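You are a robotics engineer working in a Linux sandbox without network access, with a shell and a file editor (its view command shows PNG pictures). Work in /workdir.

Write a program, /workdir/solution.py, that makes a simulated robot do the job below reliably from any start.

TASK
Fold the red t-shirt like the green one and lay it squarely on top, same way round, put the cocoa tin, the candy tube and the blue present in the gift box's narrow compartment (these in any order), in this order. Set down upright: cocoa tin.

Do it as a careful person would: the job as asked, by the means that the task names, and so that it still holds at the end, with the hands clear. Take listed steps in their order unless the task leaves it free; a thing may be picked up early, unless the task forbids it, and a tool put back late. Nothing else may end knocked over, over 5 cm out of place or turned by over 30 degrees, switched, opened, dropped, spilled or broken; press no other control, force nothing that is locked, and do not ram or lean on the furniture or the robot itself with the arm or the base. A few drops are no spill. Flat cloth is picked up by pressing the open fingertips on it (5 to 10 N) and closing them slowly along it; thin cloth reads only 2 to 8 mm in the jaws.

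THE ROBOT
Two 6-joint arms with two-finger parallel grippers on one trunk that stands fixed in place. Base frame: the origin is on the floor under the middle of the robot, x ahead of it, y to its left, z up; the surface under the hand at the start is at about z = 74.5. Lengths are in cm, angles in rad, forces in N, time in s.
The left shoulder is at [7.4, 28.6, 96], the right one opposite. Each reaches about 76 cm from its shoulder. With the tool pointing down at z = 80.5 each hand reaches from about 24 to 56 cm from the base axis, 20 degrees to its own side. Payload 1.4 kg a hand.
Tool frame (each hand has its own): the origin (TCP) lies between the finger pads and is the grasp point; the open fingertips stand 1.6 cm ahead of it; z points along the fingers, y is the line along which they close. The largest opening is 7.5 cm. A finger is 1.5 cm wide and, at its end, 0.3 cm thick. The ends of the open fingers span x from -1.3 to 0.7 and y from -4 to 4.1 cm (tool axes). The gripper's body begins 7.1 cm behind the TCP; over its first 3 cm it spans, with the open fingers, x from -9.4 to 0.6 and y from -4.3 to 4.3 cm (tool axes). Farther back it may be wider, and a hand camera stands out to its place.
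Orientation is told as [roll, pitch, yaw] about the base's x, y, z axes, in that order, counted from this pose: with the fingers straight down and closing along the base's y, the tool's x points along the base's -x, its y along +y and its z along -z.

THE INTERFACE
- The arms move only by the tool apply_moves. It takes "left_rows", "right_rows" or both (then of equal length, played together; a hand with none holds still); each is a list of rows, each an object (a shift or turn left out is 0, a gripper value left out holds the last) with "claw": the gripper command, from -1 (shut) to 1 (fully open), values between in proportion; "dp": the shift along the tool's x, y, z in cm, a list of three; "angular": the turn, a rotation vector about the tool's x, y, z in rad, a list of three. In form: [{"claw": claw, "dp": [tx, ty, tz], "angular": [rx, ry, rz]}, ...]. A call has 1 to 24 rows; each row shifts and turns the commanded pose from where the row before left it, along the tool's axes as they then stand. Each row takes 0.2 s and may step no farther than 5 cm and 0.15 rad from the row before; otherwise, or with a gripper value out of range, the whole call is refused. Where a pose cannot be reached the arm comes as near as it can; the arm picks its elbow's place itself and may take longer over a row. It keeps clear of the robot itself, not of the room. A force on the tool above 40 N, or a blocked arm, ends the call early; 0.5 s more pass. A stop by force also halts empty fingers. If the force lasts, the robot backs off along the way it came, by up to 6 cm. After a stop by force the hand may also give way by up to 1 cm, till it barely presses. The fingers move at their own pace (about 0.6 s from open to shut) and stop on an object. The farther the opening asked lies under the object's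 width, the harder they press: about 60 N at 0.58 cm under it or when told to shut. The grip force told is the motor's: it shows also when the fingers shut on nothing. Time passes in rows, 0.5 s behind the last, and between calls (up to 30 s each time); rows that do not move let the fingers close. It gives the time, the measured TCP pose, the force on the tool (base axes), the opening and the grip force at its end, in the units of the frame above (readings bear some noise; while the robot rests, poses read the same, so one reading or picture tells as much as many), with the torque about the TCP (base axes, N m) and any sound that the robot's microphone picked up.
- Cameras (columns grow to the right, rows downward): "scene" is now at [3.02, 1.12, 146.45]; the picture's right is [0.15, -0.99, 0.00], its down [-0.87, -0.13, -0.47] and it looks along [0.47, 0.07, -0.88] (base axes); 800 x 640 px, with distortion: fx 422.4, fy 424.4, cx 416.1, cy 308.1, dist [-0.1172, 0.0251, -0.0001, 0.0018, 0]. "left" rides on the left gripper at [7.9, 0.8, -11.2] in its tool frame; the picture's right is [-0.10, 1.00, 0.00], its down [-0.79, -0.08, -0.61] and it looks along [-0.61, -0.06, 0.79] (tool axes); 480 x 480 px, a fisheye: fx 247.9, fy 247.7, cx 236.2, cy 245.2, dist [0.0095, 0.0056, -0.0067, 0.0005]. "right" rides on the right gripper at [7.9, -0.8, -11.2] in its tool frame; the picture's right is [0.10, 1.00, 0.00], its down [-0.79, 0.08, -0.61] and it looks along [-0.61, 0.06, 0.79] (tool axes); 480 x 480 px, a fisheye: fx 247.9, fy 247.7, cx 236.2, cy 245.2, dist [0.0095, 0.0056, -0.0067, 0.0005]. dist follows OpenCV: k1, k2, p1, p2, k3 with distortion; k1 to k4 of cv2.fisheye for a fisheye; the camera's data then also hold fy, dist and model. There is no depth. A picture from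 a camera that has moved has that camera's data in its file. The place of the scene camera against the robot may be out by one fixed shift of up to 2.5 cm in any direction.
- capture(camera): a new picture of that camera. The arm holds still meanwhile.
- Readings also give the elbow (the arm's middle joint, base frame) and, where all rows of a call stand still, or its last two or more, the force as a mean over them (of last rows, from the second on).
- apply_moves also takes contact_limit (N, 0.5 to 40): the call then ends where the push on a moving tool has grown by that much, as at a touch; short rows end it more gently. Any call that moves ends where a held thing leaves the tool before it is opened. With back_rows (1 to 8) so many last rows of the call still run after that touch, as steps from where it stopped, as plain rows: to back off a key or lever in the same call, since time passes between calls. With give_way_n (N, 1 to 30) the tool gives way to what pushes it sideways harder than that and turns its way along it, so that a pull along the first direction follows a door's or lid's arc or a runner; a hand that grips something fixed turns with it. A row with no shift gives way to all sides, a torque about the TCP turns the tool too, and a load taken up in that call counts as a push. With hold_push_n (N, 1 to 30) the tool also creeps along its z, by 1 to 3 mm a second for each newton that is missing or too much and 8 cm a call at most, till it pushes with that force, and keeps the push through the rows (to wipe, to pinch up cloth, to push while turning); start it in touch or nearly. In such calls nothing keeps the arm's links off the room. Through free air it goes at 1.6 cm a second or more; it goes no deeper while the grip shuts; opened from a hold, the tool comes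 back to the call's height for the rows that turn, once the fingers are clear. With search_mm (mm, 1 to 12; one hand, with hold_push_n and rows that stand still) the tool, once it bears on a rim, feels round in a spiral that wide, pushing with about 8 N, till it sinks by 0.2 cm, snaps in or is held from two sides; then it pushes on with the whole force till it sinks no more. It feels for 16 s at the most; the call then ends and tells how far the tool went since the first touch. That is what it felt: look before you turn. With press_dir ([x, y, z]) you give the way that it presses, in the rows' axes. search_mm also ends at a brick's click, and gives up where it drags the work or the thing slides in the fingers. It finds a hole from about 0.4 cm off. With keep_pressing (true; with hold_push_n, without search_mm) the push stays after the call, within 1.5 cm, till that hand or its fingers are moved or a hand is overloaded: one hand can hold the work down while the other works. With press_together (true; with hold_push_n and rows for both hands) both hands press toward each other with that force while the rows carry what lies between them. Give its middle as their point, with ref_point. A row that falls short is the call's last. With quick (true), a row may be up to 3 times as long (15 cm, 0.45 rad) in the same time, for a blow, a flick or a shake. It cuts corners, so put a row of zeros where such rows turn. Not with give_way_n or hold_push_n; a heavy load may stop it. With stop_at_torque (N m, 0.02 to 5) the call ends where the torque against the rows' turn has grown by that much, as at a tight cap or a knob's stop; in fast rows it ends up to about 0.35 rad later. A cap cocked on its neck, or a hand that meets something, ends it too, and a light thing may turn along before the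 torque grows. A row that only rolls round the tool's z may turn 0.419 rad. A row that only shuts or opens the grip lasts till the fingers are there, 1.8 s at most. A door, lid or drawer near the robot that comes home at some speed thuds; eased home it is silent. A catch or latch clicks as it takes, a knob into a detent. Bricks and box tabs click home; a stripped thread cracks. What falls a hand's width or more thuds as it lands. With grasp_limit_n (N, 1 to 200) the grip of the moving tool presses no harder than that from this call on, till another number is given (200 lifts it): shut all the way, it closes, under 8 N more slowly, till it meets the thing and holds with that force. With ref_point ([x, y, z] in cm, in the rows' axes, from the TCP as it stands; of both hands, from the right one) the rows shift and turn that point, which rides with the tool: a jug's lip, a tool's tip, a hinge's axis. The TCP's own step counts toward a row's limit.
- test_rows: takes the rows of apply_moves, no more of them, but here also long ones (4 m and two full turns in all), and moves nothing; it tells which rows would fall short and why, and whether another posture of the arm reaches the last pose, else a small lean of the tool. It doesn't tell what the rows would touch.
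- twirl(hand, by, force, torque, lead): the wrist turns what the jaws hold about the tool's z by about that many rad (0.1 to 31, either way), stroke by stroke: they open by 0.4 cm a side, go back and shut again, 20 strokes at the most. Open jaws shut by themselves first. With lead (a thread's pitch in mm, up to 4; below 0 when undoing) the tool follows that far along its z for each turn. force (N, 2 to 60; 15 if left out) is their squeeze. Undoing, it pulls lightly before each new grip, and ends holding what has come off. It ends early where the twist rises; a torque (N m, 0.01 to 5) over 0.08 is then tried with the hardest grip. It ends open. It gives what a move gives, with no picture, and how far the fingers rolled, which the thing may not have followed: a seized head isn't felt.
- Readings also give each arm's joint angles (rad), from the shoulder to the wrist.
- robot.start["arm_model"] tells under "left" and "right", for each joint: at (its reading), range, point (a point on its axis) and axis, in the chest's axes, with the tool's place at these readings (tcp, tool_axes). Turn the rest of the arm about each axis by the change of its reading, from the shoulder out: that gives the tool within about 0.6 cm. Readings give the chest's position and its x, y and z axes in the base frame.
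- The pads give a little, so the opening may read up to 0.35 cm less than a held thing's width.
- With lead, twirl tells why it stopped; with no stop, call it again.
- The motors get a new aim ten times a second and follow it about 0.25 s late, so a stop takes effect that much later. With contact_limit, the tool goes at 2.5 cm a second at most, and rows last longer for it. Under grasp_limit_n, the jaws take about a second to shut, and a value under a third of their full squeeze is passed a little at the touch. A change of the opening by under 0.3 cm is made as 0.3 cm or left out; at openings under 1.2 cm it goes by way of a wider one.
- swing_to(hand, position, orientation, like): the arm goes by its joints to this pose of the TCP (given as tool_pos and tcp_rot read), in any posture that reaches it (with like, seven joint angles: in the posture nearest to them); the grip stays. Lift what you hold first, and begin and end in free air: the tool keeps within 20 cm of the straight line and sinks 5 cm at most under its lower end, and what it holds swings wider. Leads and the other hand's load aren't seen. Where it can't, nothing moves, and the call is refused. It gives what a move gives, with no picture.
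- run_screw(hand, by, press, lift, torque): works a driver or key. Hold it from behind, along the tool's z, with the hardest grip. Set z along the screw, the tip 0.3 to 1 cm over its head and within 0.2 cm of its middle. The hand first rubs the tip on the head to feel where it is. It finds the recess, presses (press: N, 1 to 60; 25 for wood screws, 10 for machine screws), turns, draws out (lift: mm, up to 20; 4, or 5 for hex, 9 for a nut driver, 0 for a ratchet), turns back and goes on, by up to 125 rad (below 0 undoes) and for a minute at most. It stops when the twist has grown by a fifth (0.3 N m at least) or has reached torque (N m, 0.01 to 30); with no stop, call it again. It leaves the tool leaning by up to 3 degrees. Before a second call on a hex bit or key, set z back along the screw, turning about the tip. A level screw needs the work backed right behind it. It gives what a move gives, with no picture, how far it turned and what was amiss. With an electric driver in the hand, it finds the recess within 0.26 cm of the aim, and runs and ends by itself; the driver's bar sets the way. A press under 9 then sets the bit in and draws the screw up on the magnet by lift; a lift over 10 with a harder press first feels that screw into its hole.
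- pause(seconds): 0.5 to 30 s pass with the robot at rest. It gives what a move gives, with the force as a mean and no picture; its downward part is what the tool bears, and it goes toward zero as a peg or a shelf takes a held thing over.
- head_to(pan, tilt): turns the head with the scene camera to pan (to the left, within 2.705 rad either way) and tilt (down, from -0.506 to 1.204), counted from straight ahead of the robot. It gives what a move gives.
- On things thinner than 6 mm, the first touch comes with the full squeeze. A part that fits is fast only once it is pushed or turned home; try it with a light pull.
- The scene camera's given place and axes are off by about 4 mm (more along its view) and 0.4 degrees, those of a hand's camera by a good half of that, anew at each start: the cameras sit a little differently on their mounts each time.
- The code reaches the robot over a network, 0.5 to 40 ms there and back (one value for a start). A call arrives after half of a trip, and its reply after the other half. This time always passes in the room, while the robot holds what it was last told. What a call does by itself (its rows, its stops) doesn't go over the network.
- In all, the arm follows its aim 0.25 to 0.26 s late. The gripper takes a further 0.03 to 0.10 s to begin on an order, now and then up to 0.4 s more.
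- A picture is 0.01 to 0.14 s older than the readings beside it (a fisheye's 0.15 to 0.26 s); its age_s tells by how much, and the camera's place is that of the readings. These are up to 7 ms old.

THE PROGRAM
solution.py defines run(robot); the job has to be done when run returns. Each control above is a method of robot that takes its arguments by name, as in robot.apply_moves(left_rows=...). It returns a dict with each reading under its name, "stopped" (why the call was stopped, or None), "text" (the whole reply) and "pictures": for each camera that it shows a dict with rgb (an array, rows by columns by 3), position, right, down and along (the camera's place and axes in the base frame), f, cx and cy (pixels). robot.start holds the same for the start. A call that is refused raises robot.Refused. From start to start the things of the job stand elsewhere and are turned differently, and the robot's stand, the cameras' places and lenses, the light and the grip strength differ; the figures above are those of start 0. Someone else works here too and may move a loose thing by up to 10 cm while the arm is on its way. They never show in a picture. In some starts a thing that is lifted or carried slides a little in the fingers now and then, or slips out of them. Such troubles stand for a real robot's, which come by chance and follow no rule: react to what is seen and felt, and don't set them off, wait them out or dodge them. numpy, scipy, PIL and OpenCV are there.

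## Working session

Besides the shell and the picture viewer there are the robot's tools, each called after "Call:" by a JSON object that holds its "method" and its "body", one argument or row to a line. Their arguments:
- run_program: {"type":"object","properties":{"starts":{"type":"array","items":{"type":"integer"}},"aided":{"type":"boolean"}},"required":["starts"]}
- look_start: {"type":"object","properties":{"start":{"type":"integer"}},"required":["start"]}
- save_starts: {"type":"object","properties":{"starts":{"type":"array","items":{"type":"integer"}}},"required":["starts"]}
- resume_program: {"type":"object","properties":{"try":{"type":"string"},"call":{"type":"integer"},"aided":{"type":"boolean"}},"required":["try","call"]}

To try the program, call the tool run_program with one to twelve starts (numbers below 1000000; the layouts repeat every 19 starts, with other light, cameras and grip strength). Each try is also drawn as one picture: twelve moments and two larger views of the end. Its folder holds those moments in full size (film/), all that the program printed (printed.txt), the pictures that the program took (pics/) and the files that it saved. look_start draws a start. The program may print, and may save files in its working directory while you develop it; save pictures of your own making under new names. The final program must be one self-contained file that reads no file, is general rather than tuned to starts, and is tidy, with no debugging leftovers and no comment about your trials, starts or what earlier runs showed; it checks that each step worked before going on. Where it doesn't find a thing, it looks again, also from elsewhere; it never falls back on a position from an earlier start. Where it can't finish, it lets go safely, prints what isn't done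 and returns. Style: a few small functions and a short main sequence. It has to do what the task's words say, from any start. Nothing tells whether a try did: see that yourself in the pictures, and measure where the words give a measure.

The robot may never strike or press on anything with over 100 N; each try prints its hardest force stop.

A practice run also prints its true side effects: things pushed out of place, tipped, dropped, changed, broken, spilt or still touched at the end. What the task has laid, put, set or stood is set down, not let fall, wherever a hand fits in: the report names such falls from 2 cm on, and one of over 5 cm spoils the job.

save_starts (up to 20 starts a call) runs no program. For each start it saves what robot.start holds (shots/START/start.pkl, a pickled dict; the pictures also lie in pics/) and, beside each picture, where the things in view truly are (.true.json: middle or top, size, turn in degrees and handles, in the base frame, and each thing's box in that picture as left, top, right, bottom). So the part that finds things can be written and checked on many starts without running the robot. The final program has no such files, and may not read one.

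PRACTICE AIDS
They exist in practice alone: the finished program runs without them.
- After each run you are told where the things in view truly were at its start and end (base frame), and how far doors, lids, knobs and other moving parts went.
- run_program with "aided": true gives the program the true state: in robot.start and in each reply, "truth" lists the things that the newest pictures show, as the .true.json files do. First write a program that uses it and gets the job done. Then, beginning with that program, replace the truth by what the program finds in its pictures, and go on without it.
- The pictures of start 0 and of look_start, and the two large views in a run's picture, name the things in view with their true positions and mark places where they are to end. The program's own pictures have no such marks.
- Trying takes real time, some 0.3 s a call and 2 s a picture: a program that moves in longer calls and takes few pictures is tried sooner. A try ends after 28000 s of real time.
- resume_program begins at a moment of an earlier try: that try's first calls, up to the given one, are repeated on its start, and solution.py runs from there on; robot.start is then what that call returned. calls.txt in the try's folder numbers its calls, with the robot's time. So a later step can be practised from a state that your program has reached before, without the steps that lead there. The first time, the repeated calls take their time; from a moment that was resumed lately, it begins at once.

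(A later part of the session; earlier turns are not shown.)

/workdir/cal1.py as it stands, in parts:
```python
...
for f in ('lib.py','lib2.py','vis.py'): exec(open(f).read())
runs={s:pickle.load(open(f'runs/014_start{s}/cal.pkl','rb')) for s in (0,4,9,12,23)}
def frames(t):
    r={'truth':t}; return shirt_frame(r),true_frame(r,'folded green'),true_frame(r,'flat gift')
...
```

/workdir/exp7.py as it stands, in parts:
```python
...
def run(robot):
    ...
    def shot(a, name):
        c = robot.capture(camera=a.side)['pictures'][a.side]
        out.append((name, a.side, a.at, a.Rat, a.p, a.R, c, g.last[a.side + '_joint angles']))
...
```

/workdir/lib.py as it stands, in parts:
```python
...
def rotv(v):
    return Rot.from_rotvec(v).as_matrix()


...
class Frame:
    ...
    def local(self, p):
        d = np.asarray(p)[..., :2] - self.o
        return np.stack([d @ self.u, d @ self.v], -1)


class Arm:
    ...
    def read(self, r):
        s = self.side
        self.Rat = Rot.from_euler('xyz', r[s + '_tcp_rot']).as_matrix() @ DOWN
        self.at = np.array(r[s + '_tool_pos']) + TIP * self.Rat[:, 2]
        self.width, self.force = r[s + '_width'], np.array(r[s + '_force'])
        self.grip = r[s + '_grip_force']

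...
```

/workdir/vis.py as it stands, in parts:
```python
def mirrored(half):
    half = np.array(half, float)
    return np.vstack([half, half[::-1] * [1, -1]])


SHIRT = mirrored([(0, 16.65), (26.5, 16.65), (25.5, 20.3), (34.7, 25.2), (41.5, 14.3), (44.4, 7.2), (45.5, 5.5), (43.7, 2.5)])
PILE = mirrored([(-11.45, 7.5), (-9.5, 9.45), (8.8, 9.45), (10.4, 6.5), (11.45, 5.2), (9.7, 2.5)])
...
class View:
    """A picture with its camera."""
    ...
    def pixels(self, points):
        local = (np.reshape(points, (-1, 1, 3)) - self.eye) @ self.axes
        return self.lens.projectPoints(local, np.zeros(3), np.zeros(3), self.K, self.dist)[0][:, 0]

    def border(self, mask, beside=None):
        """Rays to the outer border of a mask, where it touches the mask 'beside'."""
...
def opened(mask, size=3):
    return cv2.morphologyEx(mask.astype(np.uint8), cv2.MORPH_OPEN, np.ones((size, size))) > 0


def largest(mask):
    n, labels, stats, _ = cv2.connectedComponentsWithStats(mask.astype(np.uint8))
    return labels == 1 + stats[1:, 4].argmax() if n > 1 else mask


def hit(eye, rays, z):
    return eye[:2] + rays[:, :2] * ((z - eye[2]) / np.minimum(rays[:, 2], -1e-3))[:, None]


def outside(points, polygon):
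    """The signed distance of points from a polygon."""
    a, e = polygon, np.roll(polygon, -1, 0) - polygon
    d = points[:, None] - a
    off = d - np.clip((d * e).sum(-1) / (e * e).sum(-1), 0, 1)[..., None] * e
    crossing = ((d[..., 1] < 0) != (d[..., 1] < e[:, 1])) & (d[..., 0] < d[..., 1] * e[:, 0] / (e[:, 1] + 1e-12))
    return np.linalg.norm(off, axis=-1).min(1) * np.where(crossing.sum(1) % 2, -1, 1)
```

View /workdir/v/a.png

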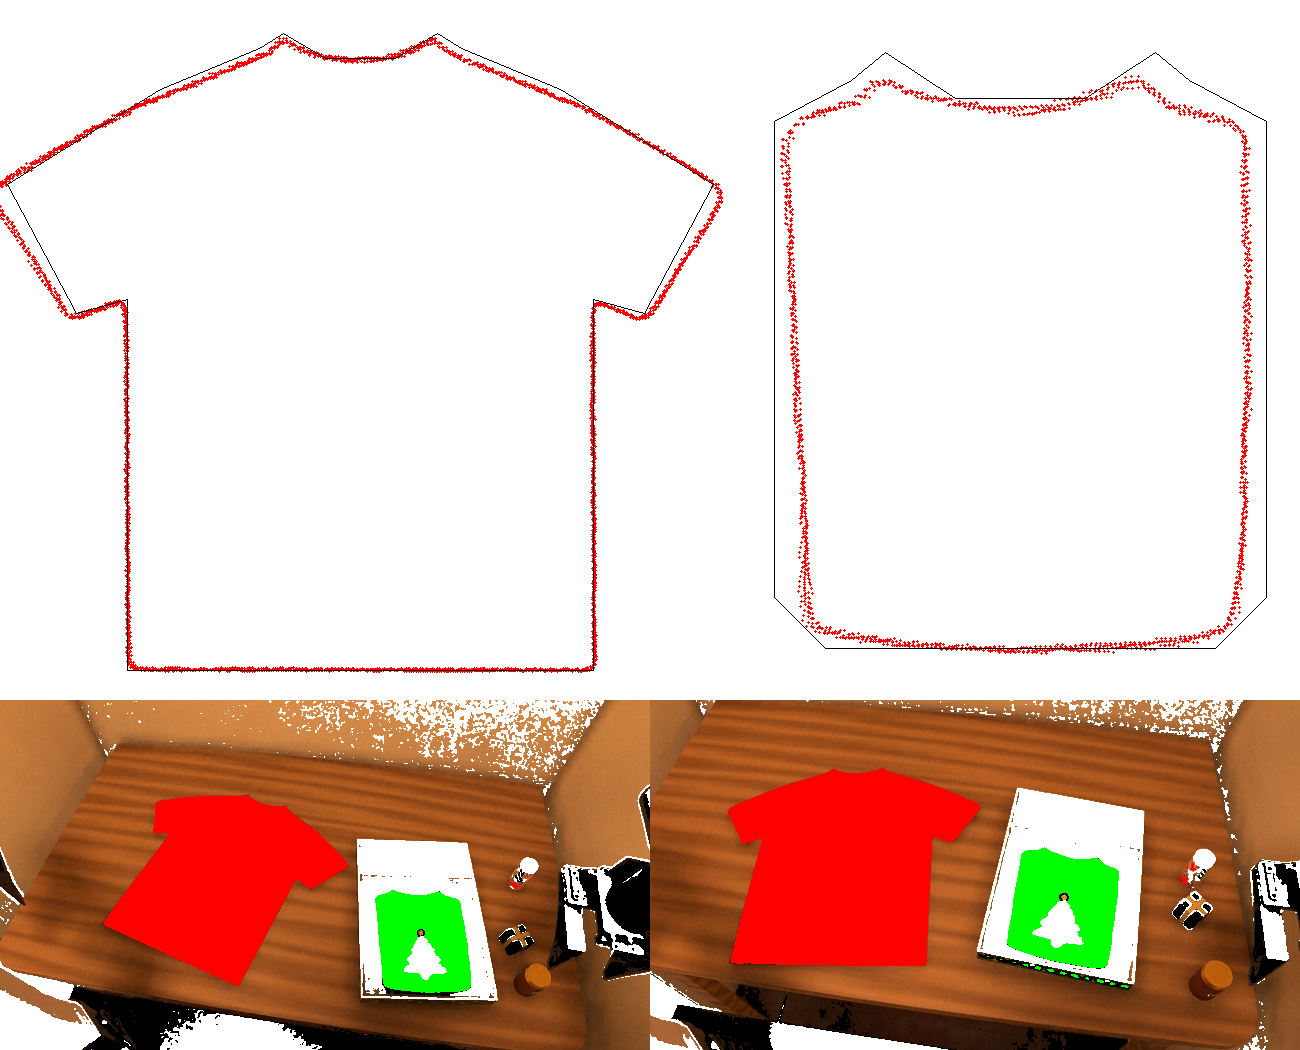

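```bash
cd /workdir && python - <<'E'
s=open('vis.py').read()
import re
s=re.sub(r"SHIRT = .*","SHIRT = mirrored([(0, 16.65), (26.2, 16.65), (25, 20.5), (34, 26), (41.1, 14.3), (44.1, 6.8), (45.1, 5.4), (43.6, 2.4)])",s)
s=re.sub(r"PILE = .*","PILE = mirrored([(-11.5, 3), (-10.7, 8.1), (1, 8.7), (8.5, 8.9), (9.6, 6), (10.5, 4.9), (9.3, 2.2)])",s)
open('vis.py','w').write(s)
E
cat > cal2.py <<'E'
from cal1 import *
rows={}
for s,(out,t) in runs.items():
    S,G,B=frames(t)
    for name,side,at,Rat,p,R,c,q in out[1:]:
        v=View(c)
        red=v.border(largest(opened(v.red)),v.wood); gr=v.border(largest(opened(v.green)),v.pale)
        red=red[np.linalg.norm(hit(v.eye,red,74.7)-v.eye[:2],axis=1)<45][::3]; gr=gr[np.linalg.norm(hit(v.eye,gr,74.7)-v.eye[:2],axis=1)<45][::3]
        def res(x):
            Q=rotv(x[3:]); e=at+x[:3]+Q@(v.eye-at); o=[]
            for rays,F,z,poly in ((red,S,74.75,SHIRT),(gr,G,76.5,PILE)):
                if len(rays):
                    h=hit(e,rays@Q.T,z); d2=((h-e[:2])**2).sum(1)+(e[2]-z)**2
                    o.append(outside(F.local(h),poly)*(e[2]-z)/d2*20)
            return np.r_[np.concatenate(o),x[:3]*.1,x[3:]*2]
        x=np.zeros(6)
        for fs in (2,.6,.15): x=least_squares(res,x,loss='cauchy',f_scale=fs).x
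        rows.setdefault((side,name),[]).append('%d %s %s %.2f'%(s,x[:3].round(1),np.degrees(x[3:]).round(0).astype(int),np.median(abs(res(x)))))
for k,v in rows.items(): print(k[0][0],k[1].ljust(7),' | '.join(v))
E
python cal2.py
```

```text
l hemL    0 [-0.1 -0.9  1.3] [-2  2  0] 0.02 | 4 [-0.6  0.1  1.5] [-1 -3 -4] 0.02 | 9 [-0.3  0.2  2.3] [ 1 -2  2] 0.02 | 12 [ 0.3 -1.   1.7] [-3  3 -1] 0.02 | 23 [-0.7  0.2  1.4] [-1 -3 -4] 0.02
l hemL0   0 [ 8.  -0.9 -4.8] [  6 -53   7] 0.01 | 4 [ 5.6 -3.1 -3.4] [ -7 -58   4] 0.01 | 9 [-0.4 -0.3  2.1] [-2 -3  2] 0.03 | 12 [10.2 -1.6 -4.2] [  3 -60   7] 0.02 | 23 [-0.2 -1.  -1.8] [ -4 -12  -3] 0.05
l sleeve  0 [ 2.5 -0.   1.6] [0 3 1] 0.07 | 4 [ 0.6 -0.5  2. ] [-2 -1 -4] 0.05 | 9 [-8.7  1.1  0.9] [-24 -70  24] 0.02 | 12 [-5.3 -1.2 -7.8] [-15 -41  11] 0.02 | 23 [-0.  -0.2  1. ] [-3 -3 -3] 0.03
l sleeve2 0 [0.5 0.1 1.6] [0 1 0] 0.04 | 4 [-0.4 -0.5  1.4] [-3 -3 -4] 0.05 | 9 [-0.1  1.3 -0.2] [-12 -60   7] 0.02 | 12 [-0.8  0.8  2.1] [ 1  4 -1] 0.08 | 23 [-0.3 -0.3  1.1] [-3 -4 -4] 0.05
l gend    0 [0.4 0.9 0.2] [-1  9 -2] 0.12 | 4 [-0.  -0.2  4.5] [-37 -77  31] 0.01 | 9 [-7.6  5.7  0.6] [-13 -18   3] 0.45 | 12 [-8.4  4.6 -0.6] [ -2 -17   3] 0.44 | 23 [-1.6  3.5 -0.3] [-11  -9 -12] 0.26
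l ghinge  0 [-1.2  1.   1.1] [-1 -4 -1] 0.03 | 4 [-2.4  0.1  1.4] [-1 -7 -4] 0.04 | 9 [-1.9 -0.   1.4] [-4 -2  1] 0.05 | 12 [-0.4  1.2 -2.2] [ 3 -3 -1] 0.04 | 23 [-2.3 -0.1  0.8] [-1 -7 -4] 0.04
r ghinge  0 [-0.4 -0.1  1.4] [-1  1 -1] 0.06 | 4 [-0.7  0.4  1.3] [ 2  0 -2] 0.06 | 9 [-0.7 -0.1  1.4] [-2  0 -1] 0.03 | 12 [-1.3  0.5  1.6] [-3 -4  1] 0.03 | 23 [-5.4 -0.3 -1.2] [ 4 -5 -5] 0.12
r gend    0 [ 0.1 -0.7  1.6] [-2  2 -1] 0.08 | 4 [-3.8 -0.8  0.8] [ 2  1 -3] 0.19 | 9 [-0.1 -0.  -0.4] [  0 -78  -1] 0.00 | 12 [-0.  0. -2.] [  3 -73  -2] 0.00 | 23 [-3.8 -0.9  0.6] [ 2  0 -4] 0.13
r comp    0 [-2.4 -0.3  0.1] [-3 -5 -1] 0.06 | 4 [-0.8 -0.6  2. ] [ 2 -1 -1] 0.06 | 9 [-0.9 -0.3  2.9] [-1 -1 -1] 0.05 | 12 [-0.8 -0.2  0.5] [-3  1  1] 0.04 | 23 [-1.  -0.7  1.9] [ 2 -1 -1] 0.07
r gmid    0 [-1.6 -0.2  0.7] [-2  1 -1] 0.06 | 4 [-1.7 -0.   0.7] [ 1  0 -3] 0.08 | 9 [-1.3 -0.4  1.4] [-3  0 -1] 0.07 | 12 [-0.8  0.1  2.3] [-2 -4  1] 0.06 | 23 [-1.7 -0.2  0.8] [ 1  0 -3] 0.07
r hemR    0 [0.  0.  0.9] [74 -2  1] 0.00 | 4 [ 2.2 11.  -4.6] [ 42 -10  -3] 0.02 | 9 [-0.   0.  -0.1] [71  0  0] 0.00 | 12 [ 1.2 13.  -4.2] [37 -6 -1] 0.00 | 23 [ 2.4 10.5 -4.8] [ 41 -11  -4] 0.02
r pick    0 [ 5.4 -1.9 -7.4] [-17 -36  -6] 0.02 | 4 [ 5.3  0.3 -4.9] [-10 -50   1] 0.01 | 9 [-4.9 -0.7  4.7] [  3 -71  -6] 0.02 | 12 [3.5 1.9 1.8] [-10 -66  -1] 0.01 | 23 [-0.9  0.2  1.4] [-21 -67  -3] 0.02
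```

```bash
cd /workdir; sed -i "s/        c = robot.capture(camera=a.side)/        g.take(robot.pause(seconds=.6))\n        c = robot.capture(camera=a.side)/" exp7.py && cat lib.py lib2.py exp7.py > solution.py; python - <<'E'
s=open('/workdir/cal2.py').read()
s=s.replace("h=hit(e,rays@Q.T,z); d2=((h-e[:2])**2).sum(1)+(e[2]-z)**2","h=hit(e,rays@Q.T,z); d2=((hit(v.eye,rays,z)-v.eye[:2])**2).sum(1)+(v.eye[2]-z)**2").replace("*(e[2]-z)/d2*20","*(v.eye[2]-z)/d2*20").replace("x[:3]*.1,x[3:]*2","x[:3]*.15,x[3:]*3").replace("(2,.6,.15)","(1,.4,.15)")
open('/workdir/cal2.py','w').write(s)
s=open('/workdir/cal1.py').read().replace("runs/014_","runs/015_").replace("(0,4,9,12,23)","(0,4,9,12)")
open('/workdir/cal1.py','w').write(s)
E
```

```text
(no output)
```

Call:
{"method": "run_program", "body": {
  "starts": [0,4,9,12],
  "aided": true
}}

```text
start 0: the program ran to its end; ended at 54 s after 41 calls; force stops 0; side effects: none; picture: runs/015_start0/film.png
truly, at the start (base frame, cm): red t-shirt middle [45.0, 32.1, 74.7], its own corners (two of the hem, then the upper outer ends) [[21.6, 15.8, 74.7], [22.1, 49.1, 74.7], [56.9, 57.1, 74.8], [56.1, 6.7, 74.8]], the middle of its top edge [65.3, 31.8, 74.7], 100% lying open; cocoa tin middle [37.2, -37.6, 77.5], turned -13.0 degrees; gift box's narrow compartment top [61.1, -13.6, 74.9], turned -89.0 degrees; candy tube middle [28.7, -40.2, 78.2], turned 169.0 degrees; blue present middle [52.3, -39.6, 76.3], turned -17.0 degrees; folded green t-shirt middle [42.9, -13.9, 75.9], turned -89.0 degrees; flat gift box middle [47.8, -13.8, 76.0], turned -89.0 degrees
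truly, at the end (base frame, cm): red t-shirt middle [45.0, 32.1, 74.7], its own corners (two of the hem, then the upper outer ends) [[21.6, 15.8, 74.7], [22.1, 49.1, 74.7], [56.9, 57.1, 74.8], [56.1, 6.7, 74.8]], the middle of its top edge [65.3, 31.8, 74.7], 100% lying open; cocoa tin middle [37.2, -37.6, 77.5], turned -13.0 degrees; gift box's narrow compartment top [61.1, -13.6, 74.9], turned -89.0 degrees; candy tube middle [28.7, -40.2, 78.2], turned 169.0 degrees; blue present middle [52.3, -39.6, 76.3], turned -17.0 degrees; folded green t-shirt middle [42.9, -13.9, 75.9], turned -89.0 degrees; flat gift box middle [47.8, -13.8, 76.0], turned -89.0 degrees

start 4: the program ran to its end; ended at 54 s after 41 calls; force stops 0; side effects: none; picture: runs/015_start4/film.png
truly, at the start (base frame, cm): red t-shirt middle [50.6, 29.2, 74.7], its own corners (two of the hem, then the upper outer ends) [[24.0, 18.9, 74.7], [32.3, 51.1, 74.7], [68.0, 50.8, 74.8], [55.4, 2.0, 74.8]], the middle of its top edge [70.2, 24.2, 74.7], 100% lying open; cocoa tin middle [32.0, -35.2, 77.5], turned -40.0 degrees; gift box's narrow compartment top [57.0, -12.5, 74.9], turned -83.0 degrees; candy tube middle [55.7, -35.7, 78.2], turned 23.0 degrees; blue present middle [40.7, -33.5, 76.3], turned 26.0 degrees; folded green t-shirt middle [39.0, -14.7, 75.9], turned -84.0 degrees; flat gift box middle [43.9, -14.0, 76.0], turned -83.0 degrees
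truly, at the end (base frame, cm): red t-shirt middle [50.6, 29.2, 74.7], its own corners (two of the hem, then the upper outer ends) [[24.0, 18.9, 74.7], [32.3, 51.1, 74.7], [68.0, 50.8, 74.8], [55.4, 2.0, 74.8]], the middle of its top edge [70.2, 24.2, 74.7], 100% lying open; cocoa tin middle [32.0, -35.2, 77.5], turned -40.0 degrees; gift box's narrow compartment top [57.0, -12.5, 74.9], turned -83.0 degrees; candy tube middle [55.7, -35.7, 78.2], turned 23.0 degrees; blue present middle [40.7, -33.5, 76.3], turned 26.0 degrees; folded green t-shirt middle [39.0, -14.7, 75.9], turned -84.0 degrees; flat gift box middle [43.9, -14.0, 76.0], turned -83.0 degrees

start 9: the program ran to its end; ended at 55 s after 41 calls; force stops 0; side effects: none; picture: runs/015_start9/film.png
truly, at the start (base frame, cm): red t-shirt middle [52.1, 31.6, 74.7], its own corners (two of the hem, then the upper outer ends) [[31.5, 11.9, 74.7], [26.9, 44.9, 74.7], [60.0, 58.1, 74.8], [66.9, 8.2, 74.8]], the middle of its top edge [72.2, 34.4, 74.7], 100% lying open; cocoa tin middle [33.7, -32.9, 77.5], turned -52.0 degrees; gift box's narrow compartment top [64.0, -11.3, 74.9], turned -95.0 degrees; candy tube middle [54.4, -32.6, 78.2], turned 80.0 degrees; blue present middle [47.0, -31.7, 76.3], turned 43.0 degrees; folded green t-shirt middle [45.9, -9.7, 75.9], turned -96.0 degrees; flat gift box middle [50.8, -10.1, 76.0], turned -95.0 degrees
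truly, at the end (base frame, cm): red t-shirt middle [52.1, 31.6, 74.7], its own corners (two of the hem, then the upper outer ends) [[31.5, 11.9, 74.7], [26.9, 44.9, 74.7], [60.0, 58.1, 74.8], [66.9, 8.2, 74.8]], the middle of its top edge [72.2, 34.4, 74.7], 100% lying open; cocoa tin middle [33.7, -32.9, 77.5], turned -52.0 degrees; gift box's narrow compartment top [64.0, -11.3, 74.9], turned -95.0 degrees; candy tube middle [54.4, -32.6, 78.2], turned 80.0 degrees; blue present middle [47.0, -31.7, 76.3], turned 43.0 degrees; folded green t-shirt middle [45.9, -9.7, 75.9], turned -96.0 degrees; flat gift box middle [50.8, -10.1, 76.0], turned -95.0 degrees

start 12: the program ran to its end; ended at 55 s after 41 calls; force stops 0; side effects: none; picture: runs/015_start12/film.png
truly, at the start (base frame, cm): red t-shirt middle [57.6, 34.0, 74.7], its own corners (two of the hem, then the upper outer ends) [[33.2, 19.3, 74.7], [35.8, 52.5, 74.7], [71.0, 58.3, 74.8], [67.1, 8.0, 74.8]], the middle of its top edge [77.8, 32.5, 74.7], 100% lying open; cocoa tin middle [33.1, -38.5, 77.5], turned 88.0 degrees; gift box's narrow compartment top [66.2, -15.6, 74.9], turned -79.0 degrees; candy tube middle [39.5, -41.2, 78.2], turned 111.0 degrees; blue present middle [53.7, -40.6, 76.3], turned 122.0 degrees; folded green t-shirt middle [48.4, -19.1, 75.9], turned -79.0 degrees; flat gift box middle [53.2, -18.1, 76.0], turned -79.0 degrees
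truly, at the end (base frame, cm): red t-shirt middle [57.6, 34.0, 74.7], its own corners (two of the hem, then the upper outer ends) [[33.2, 19.3, 74.7], [35.8, 52.5, 74.7], [71.0, 58.3, 74.8], [67.1, 8.0, 74.8]], the middle of its top edge [77.8, 32.5, 74.7], 100% lying open; cocoa tin middle [33.1, -38.5, 77.5], turned 88.0 degrees; gift box's narrow compartment top [66.2, -15.6, 74.9], turned -79.0 degrees; candy tube middle [39.5, -41.2, 78.2], turned 111.0 degrees; blue present middle [53.7, -40.6, 76.3], turned 122.0 degrees; folded green t-shirt middle [48.4, -19.1, 75.9], turned -79.0 degrees; flat gift box middle [53.2, -18.1, 76.0], turned -79.0 degrees
```

```bash
cd /workdir && python cal2.py
```

```text
l hemL    0 [ 0.3 -0.4 -0.4] [-2  1  1] 0.02 | 4 [-0.3  0.4  0.8] [ 0 -3 -3] 0.02 | 9 [0.1 0.6 1. ] [ 1 -3  2] 0.02 | 12 [ 0.4 -0.9  0.1] [-3  3 -1] 0.02
l hemL0   0 [ 0.5  0.  -1.6] [2 0 1] 0.03 | 4 [-0.1 -1.  -0.9] [-1 -5 -3] 0.07 | 9 [ 0.9 -1.2 -2.7] [5 0 4] 0.15 | 12 [-0.1  0.9  0.6] [-1  2 -1] 0.03
l sleeve  0 [ 3.2  0.4 -1.3] [-4  0  0] 0.17 | 4 [ 0.2 -0.4  1.3] [-1  0 -4] 0.06 | 9 [ 1.7 -0.3 -2.3] [-2 -8  3] 0.07 | 12 [ 0.2  0.4 -1.7] [1 0 0] 0.05
l sleeve2 0 [ 0.2  0.2 -0.3] [1 2 1] 0.04 | 4 [-0.4 -0.4  0.6] [-2 -3 -4] 0.06 | 9 [-0.8 -0.3  1.1] [-2 -1  2] 0.05 | 12 [-0.5  0.6  0.1] [ 1  5 -1] 0.08
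l gend    0 [-0.1  0.3 -0.6] [ 1 -1  1] 0.06 | 4 [-1.  -0.2  0.9] [-2 -6 -3] 0.09 | 9 [-1.   0.1  0.8] [-2 -3  2] 0.12 | 12 [ 4.3  0.4 -1.3] [19 48 -6] 0.40
l ghinge  0 [-0.3  1.2 -0.9] [-1 -1 -1] 0.03 | 4 [-2. -0.  1.] [-1 -6 -4] 0.04 | 9 [-1.5 -0.2  0.7] [-3 -2  1] 0.05 | 12 [ 0.1  0.9 -3. ] [ 4 -2  0] 0.04
r ghinge  0 [-0.3 -0.1 -0.1] [-1  2 -1] 0.05 | 4 [-0.5  0.4 -0.1] [ 2  0 -2] 0.07 | 9 [-0.7 -0.1  0.3] [-3  0 -1] 0.04 | 12 [-1.3  0.6  0.1] [-3 -2  1] 0.06
r gend    0 [ 0.3 -0.7 -0.3] [-2  1 -1] 0.08 | 4 [  7.9  -3.6 -14.4] [30  0 14] 0.01 | 9 [-0.2 -0.8 -0. ] [-2  0 -1] 0.05 | 12 [-0.1 -0.5 -0.1] [-2 -1  2] 0.09
r comp    0 [-1.4 -0.2  0.5] [-2 -3 -1] 0.07 | 4 [-0.7 -0.6  0.4] [ 2  1 -1] 0.06 | 9 [-1.1 -0.5  0.1] [-2  2 -1] 0.04 | 12 [-0.7 -0.3  0.4] [-3  1  1] 0.04
r gmid    0 [-1.   0.  -0.1] [-2 -1 -1] 0.06 | 4 [-1.   0.1  0. ] [ 1 -1 -2] 0.08 | 9 [-1.1 -0.2  0.4] [-3  0 -1] 0.07 | 12 [-1.5  0.3  0.5] [-3 -3  1] 0.07
r hemR    0 [ 0.   7.7 -0. ] [  0 111   0] 0.00 | 4 [  0.6   9.2 -15.4] [0 1 1] 0.00 | 9 [-4.1 -0.  -0. ] [-143    0    0] 0.00 | 12 [  0.2   9.9 -13.5] [0 0 0] 0.00
r pick    0 [ 1.8 -1.1  1.1] [-7 10  0] 0.03 | 4 [-0.  -0.8  0.7] [-3  1 -1] 0.04 | 9 [4.1 0.1 1.8] [-14  30   2] 0.04 | 12 [  2.2  -1.9 -11.7] [-26  -2  -3] 0.05
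```

```bash
cd /workdir && cat > cal3.py <<'E'
from cal1 import *
ims=[]
for s,nm,sd in ((0,'hemR','right'),(9,'hemR','right'),(12,'pick','right'),(4,'gend','right'),(12,'gend','left'),(9,'hemL0','left')):
    out,t=runs[s]; S,G,B=frames(t)
    name,side,at,Rat,p,R,c,q=next(o for o in out[1:] if o[0]==nm and o[1]==sd)
    v=View(c); im=c['rgb'][:,:,::-1].copy()
    for rays,col in ((v.border(largest(opened(v.red)),v.wood),(255,0,0)),(v.border(largest(opened(v.green)),v.pale),(255,0,255))):
        if len(rays):
            for p in v.pixels(v.eye+rays): cv2.circle(im,tuple(int(k) for k in p),1,col,-1)
    ims.append(im[:400])
cv2.imwrite('v/a.png',np.vstack([np.hstack(ims[:3]),np.hstack(ims[3:])]))
E
python cal3.py
```

```text
(no output)
```

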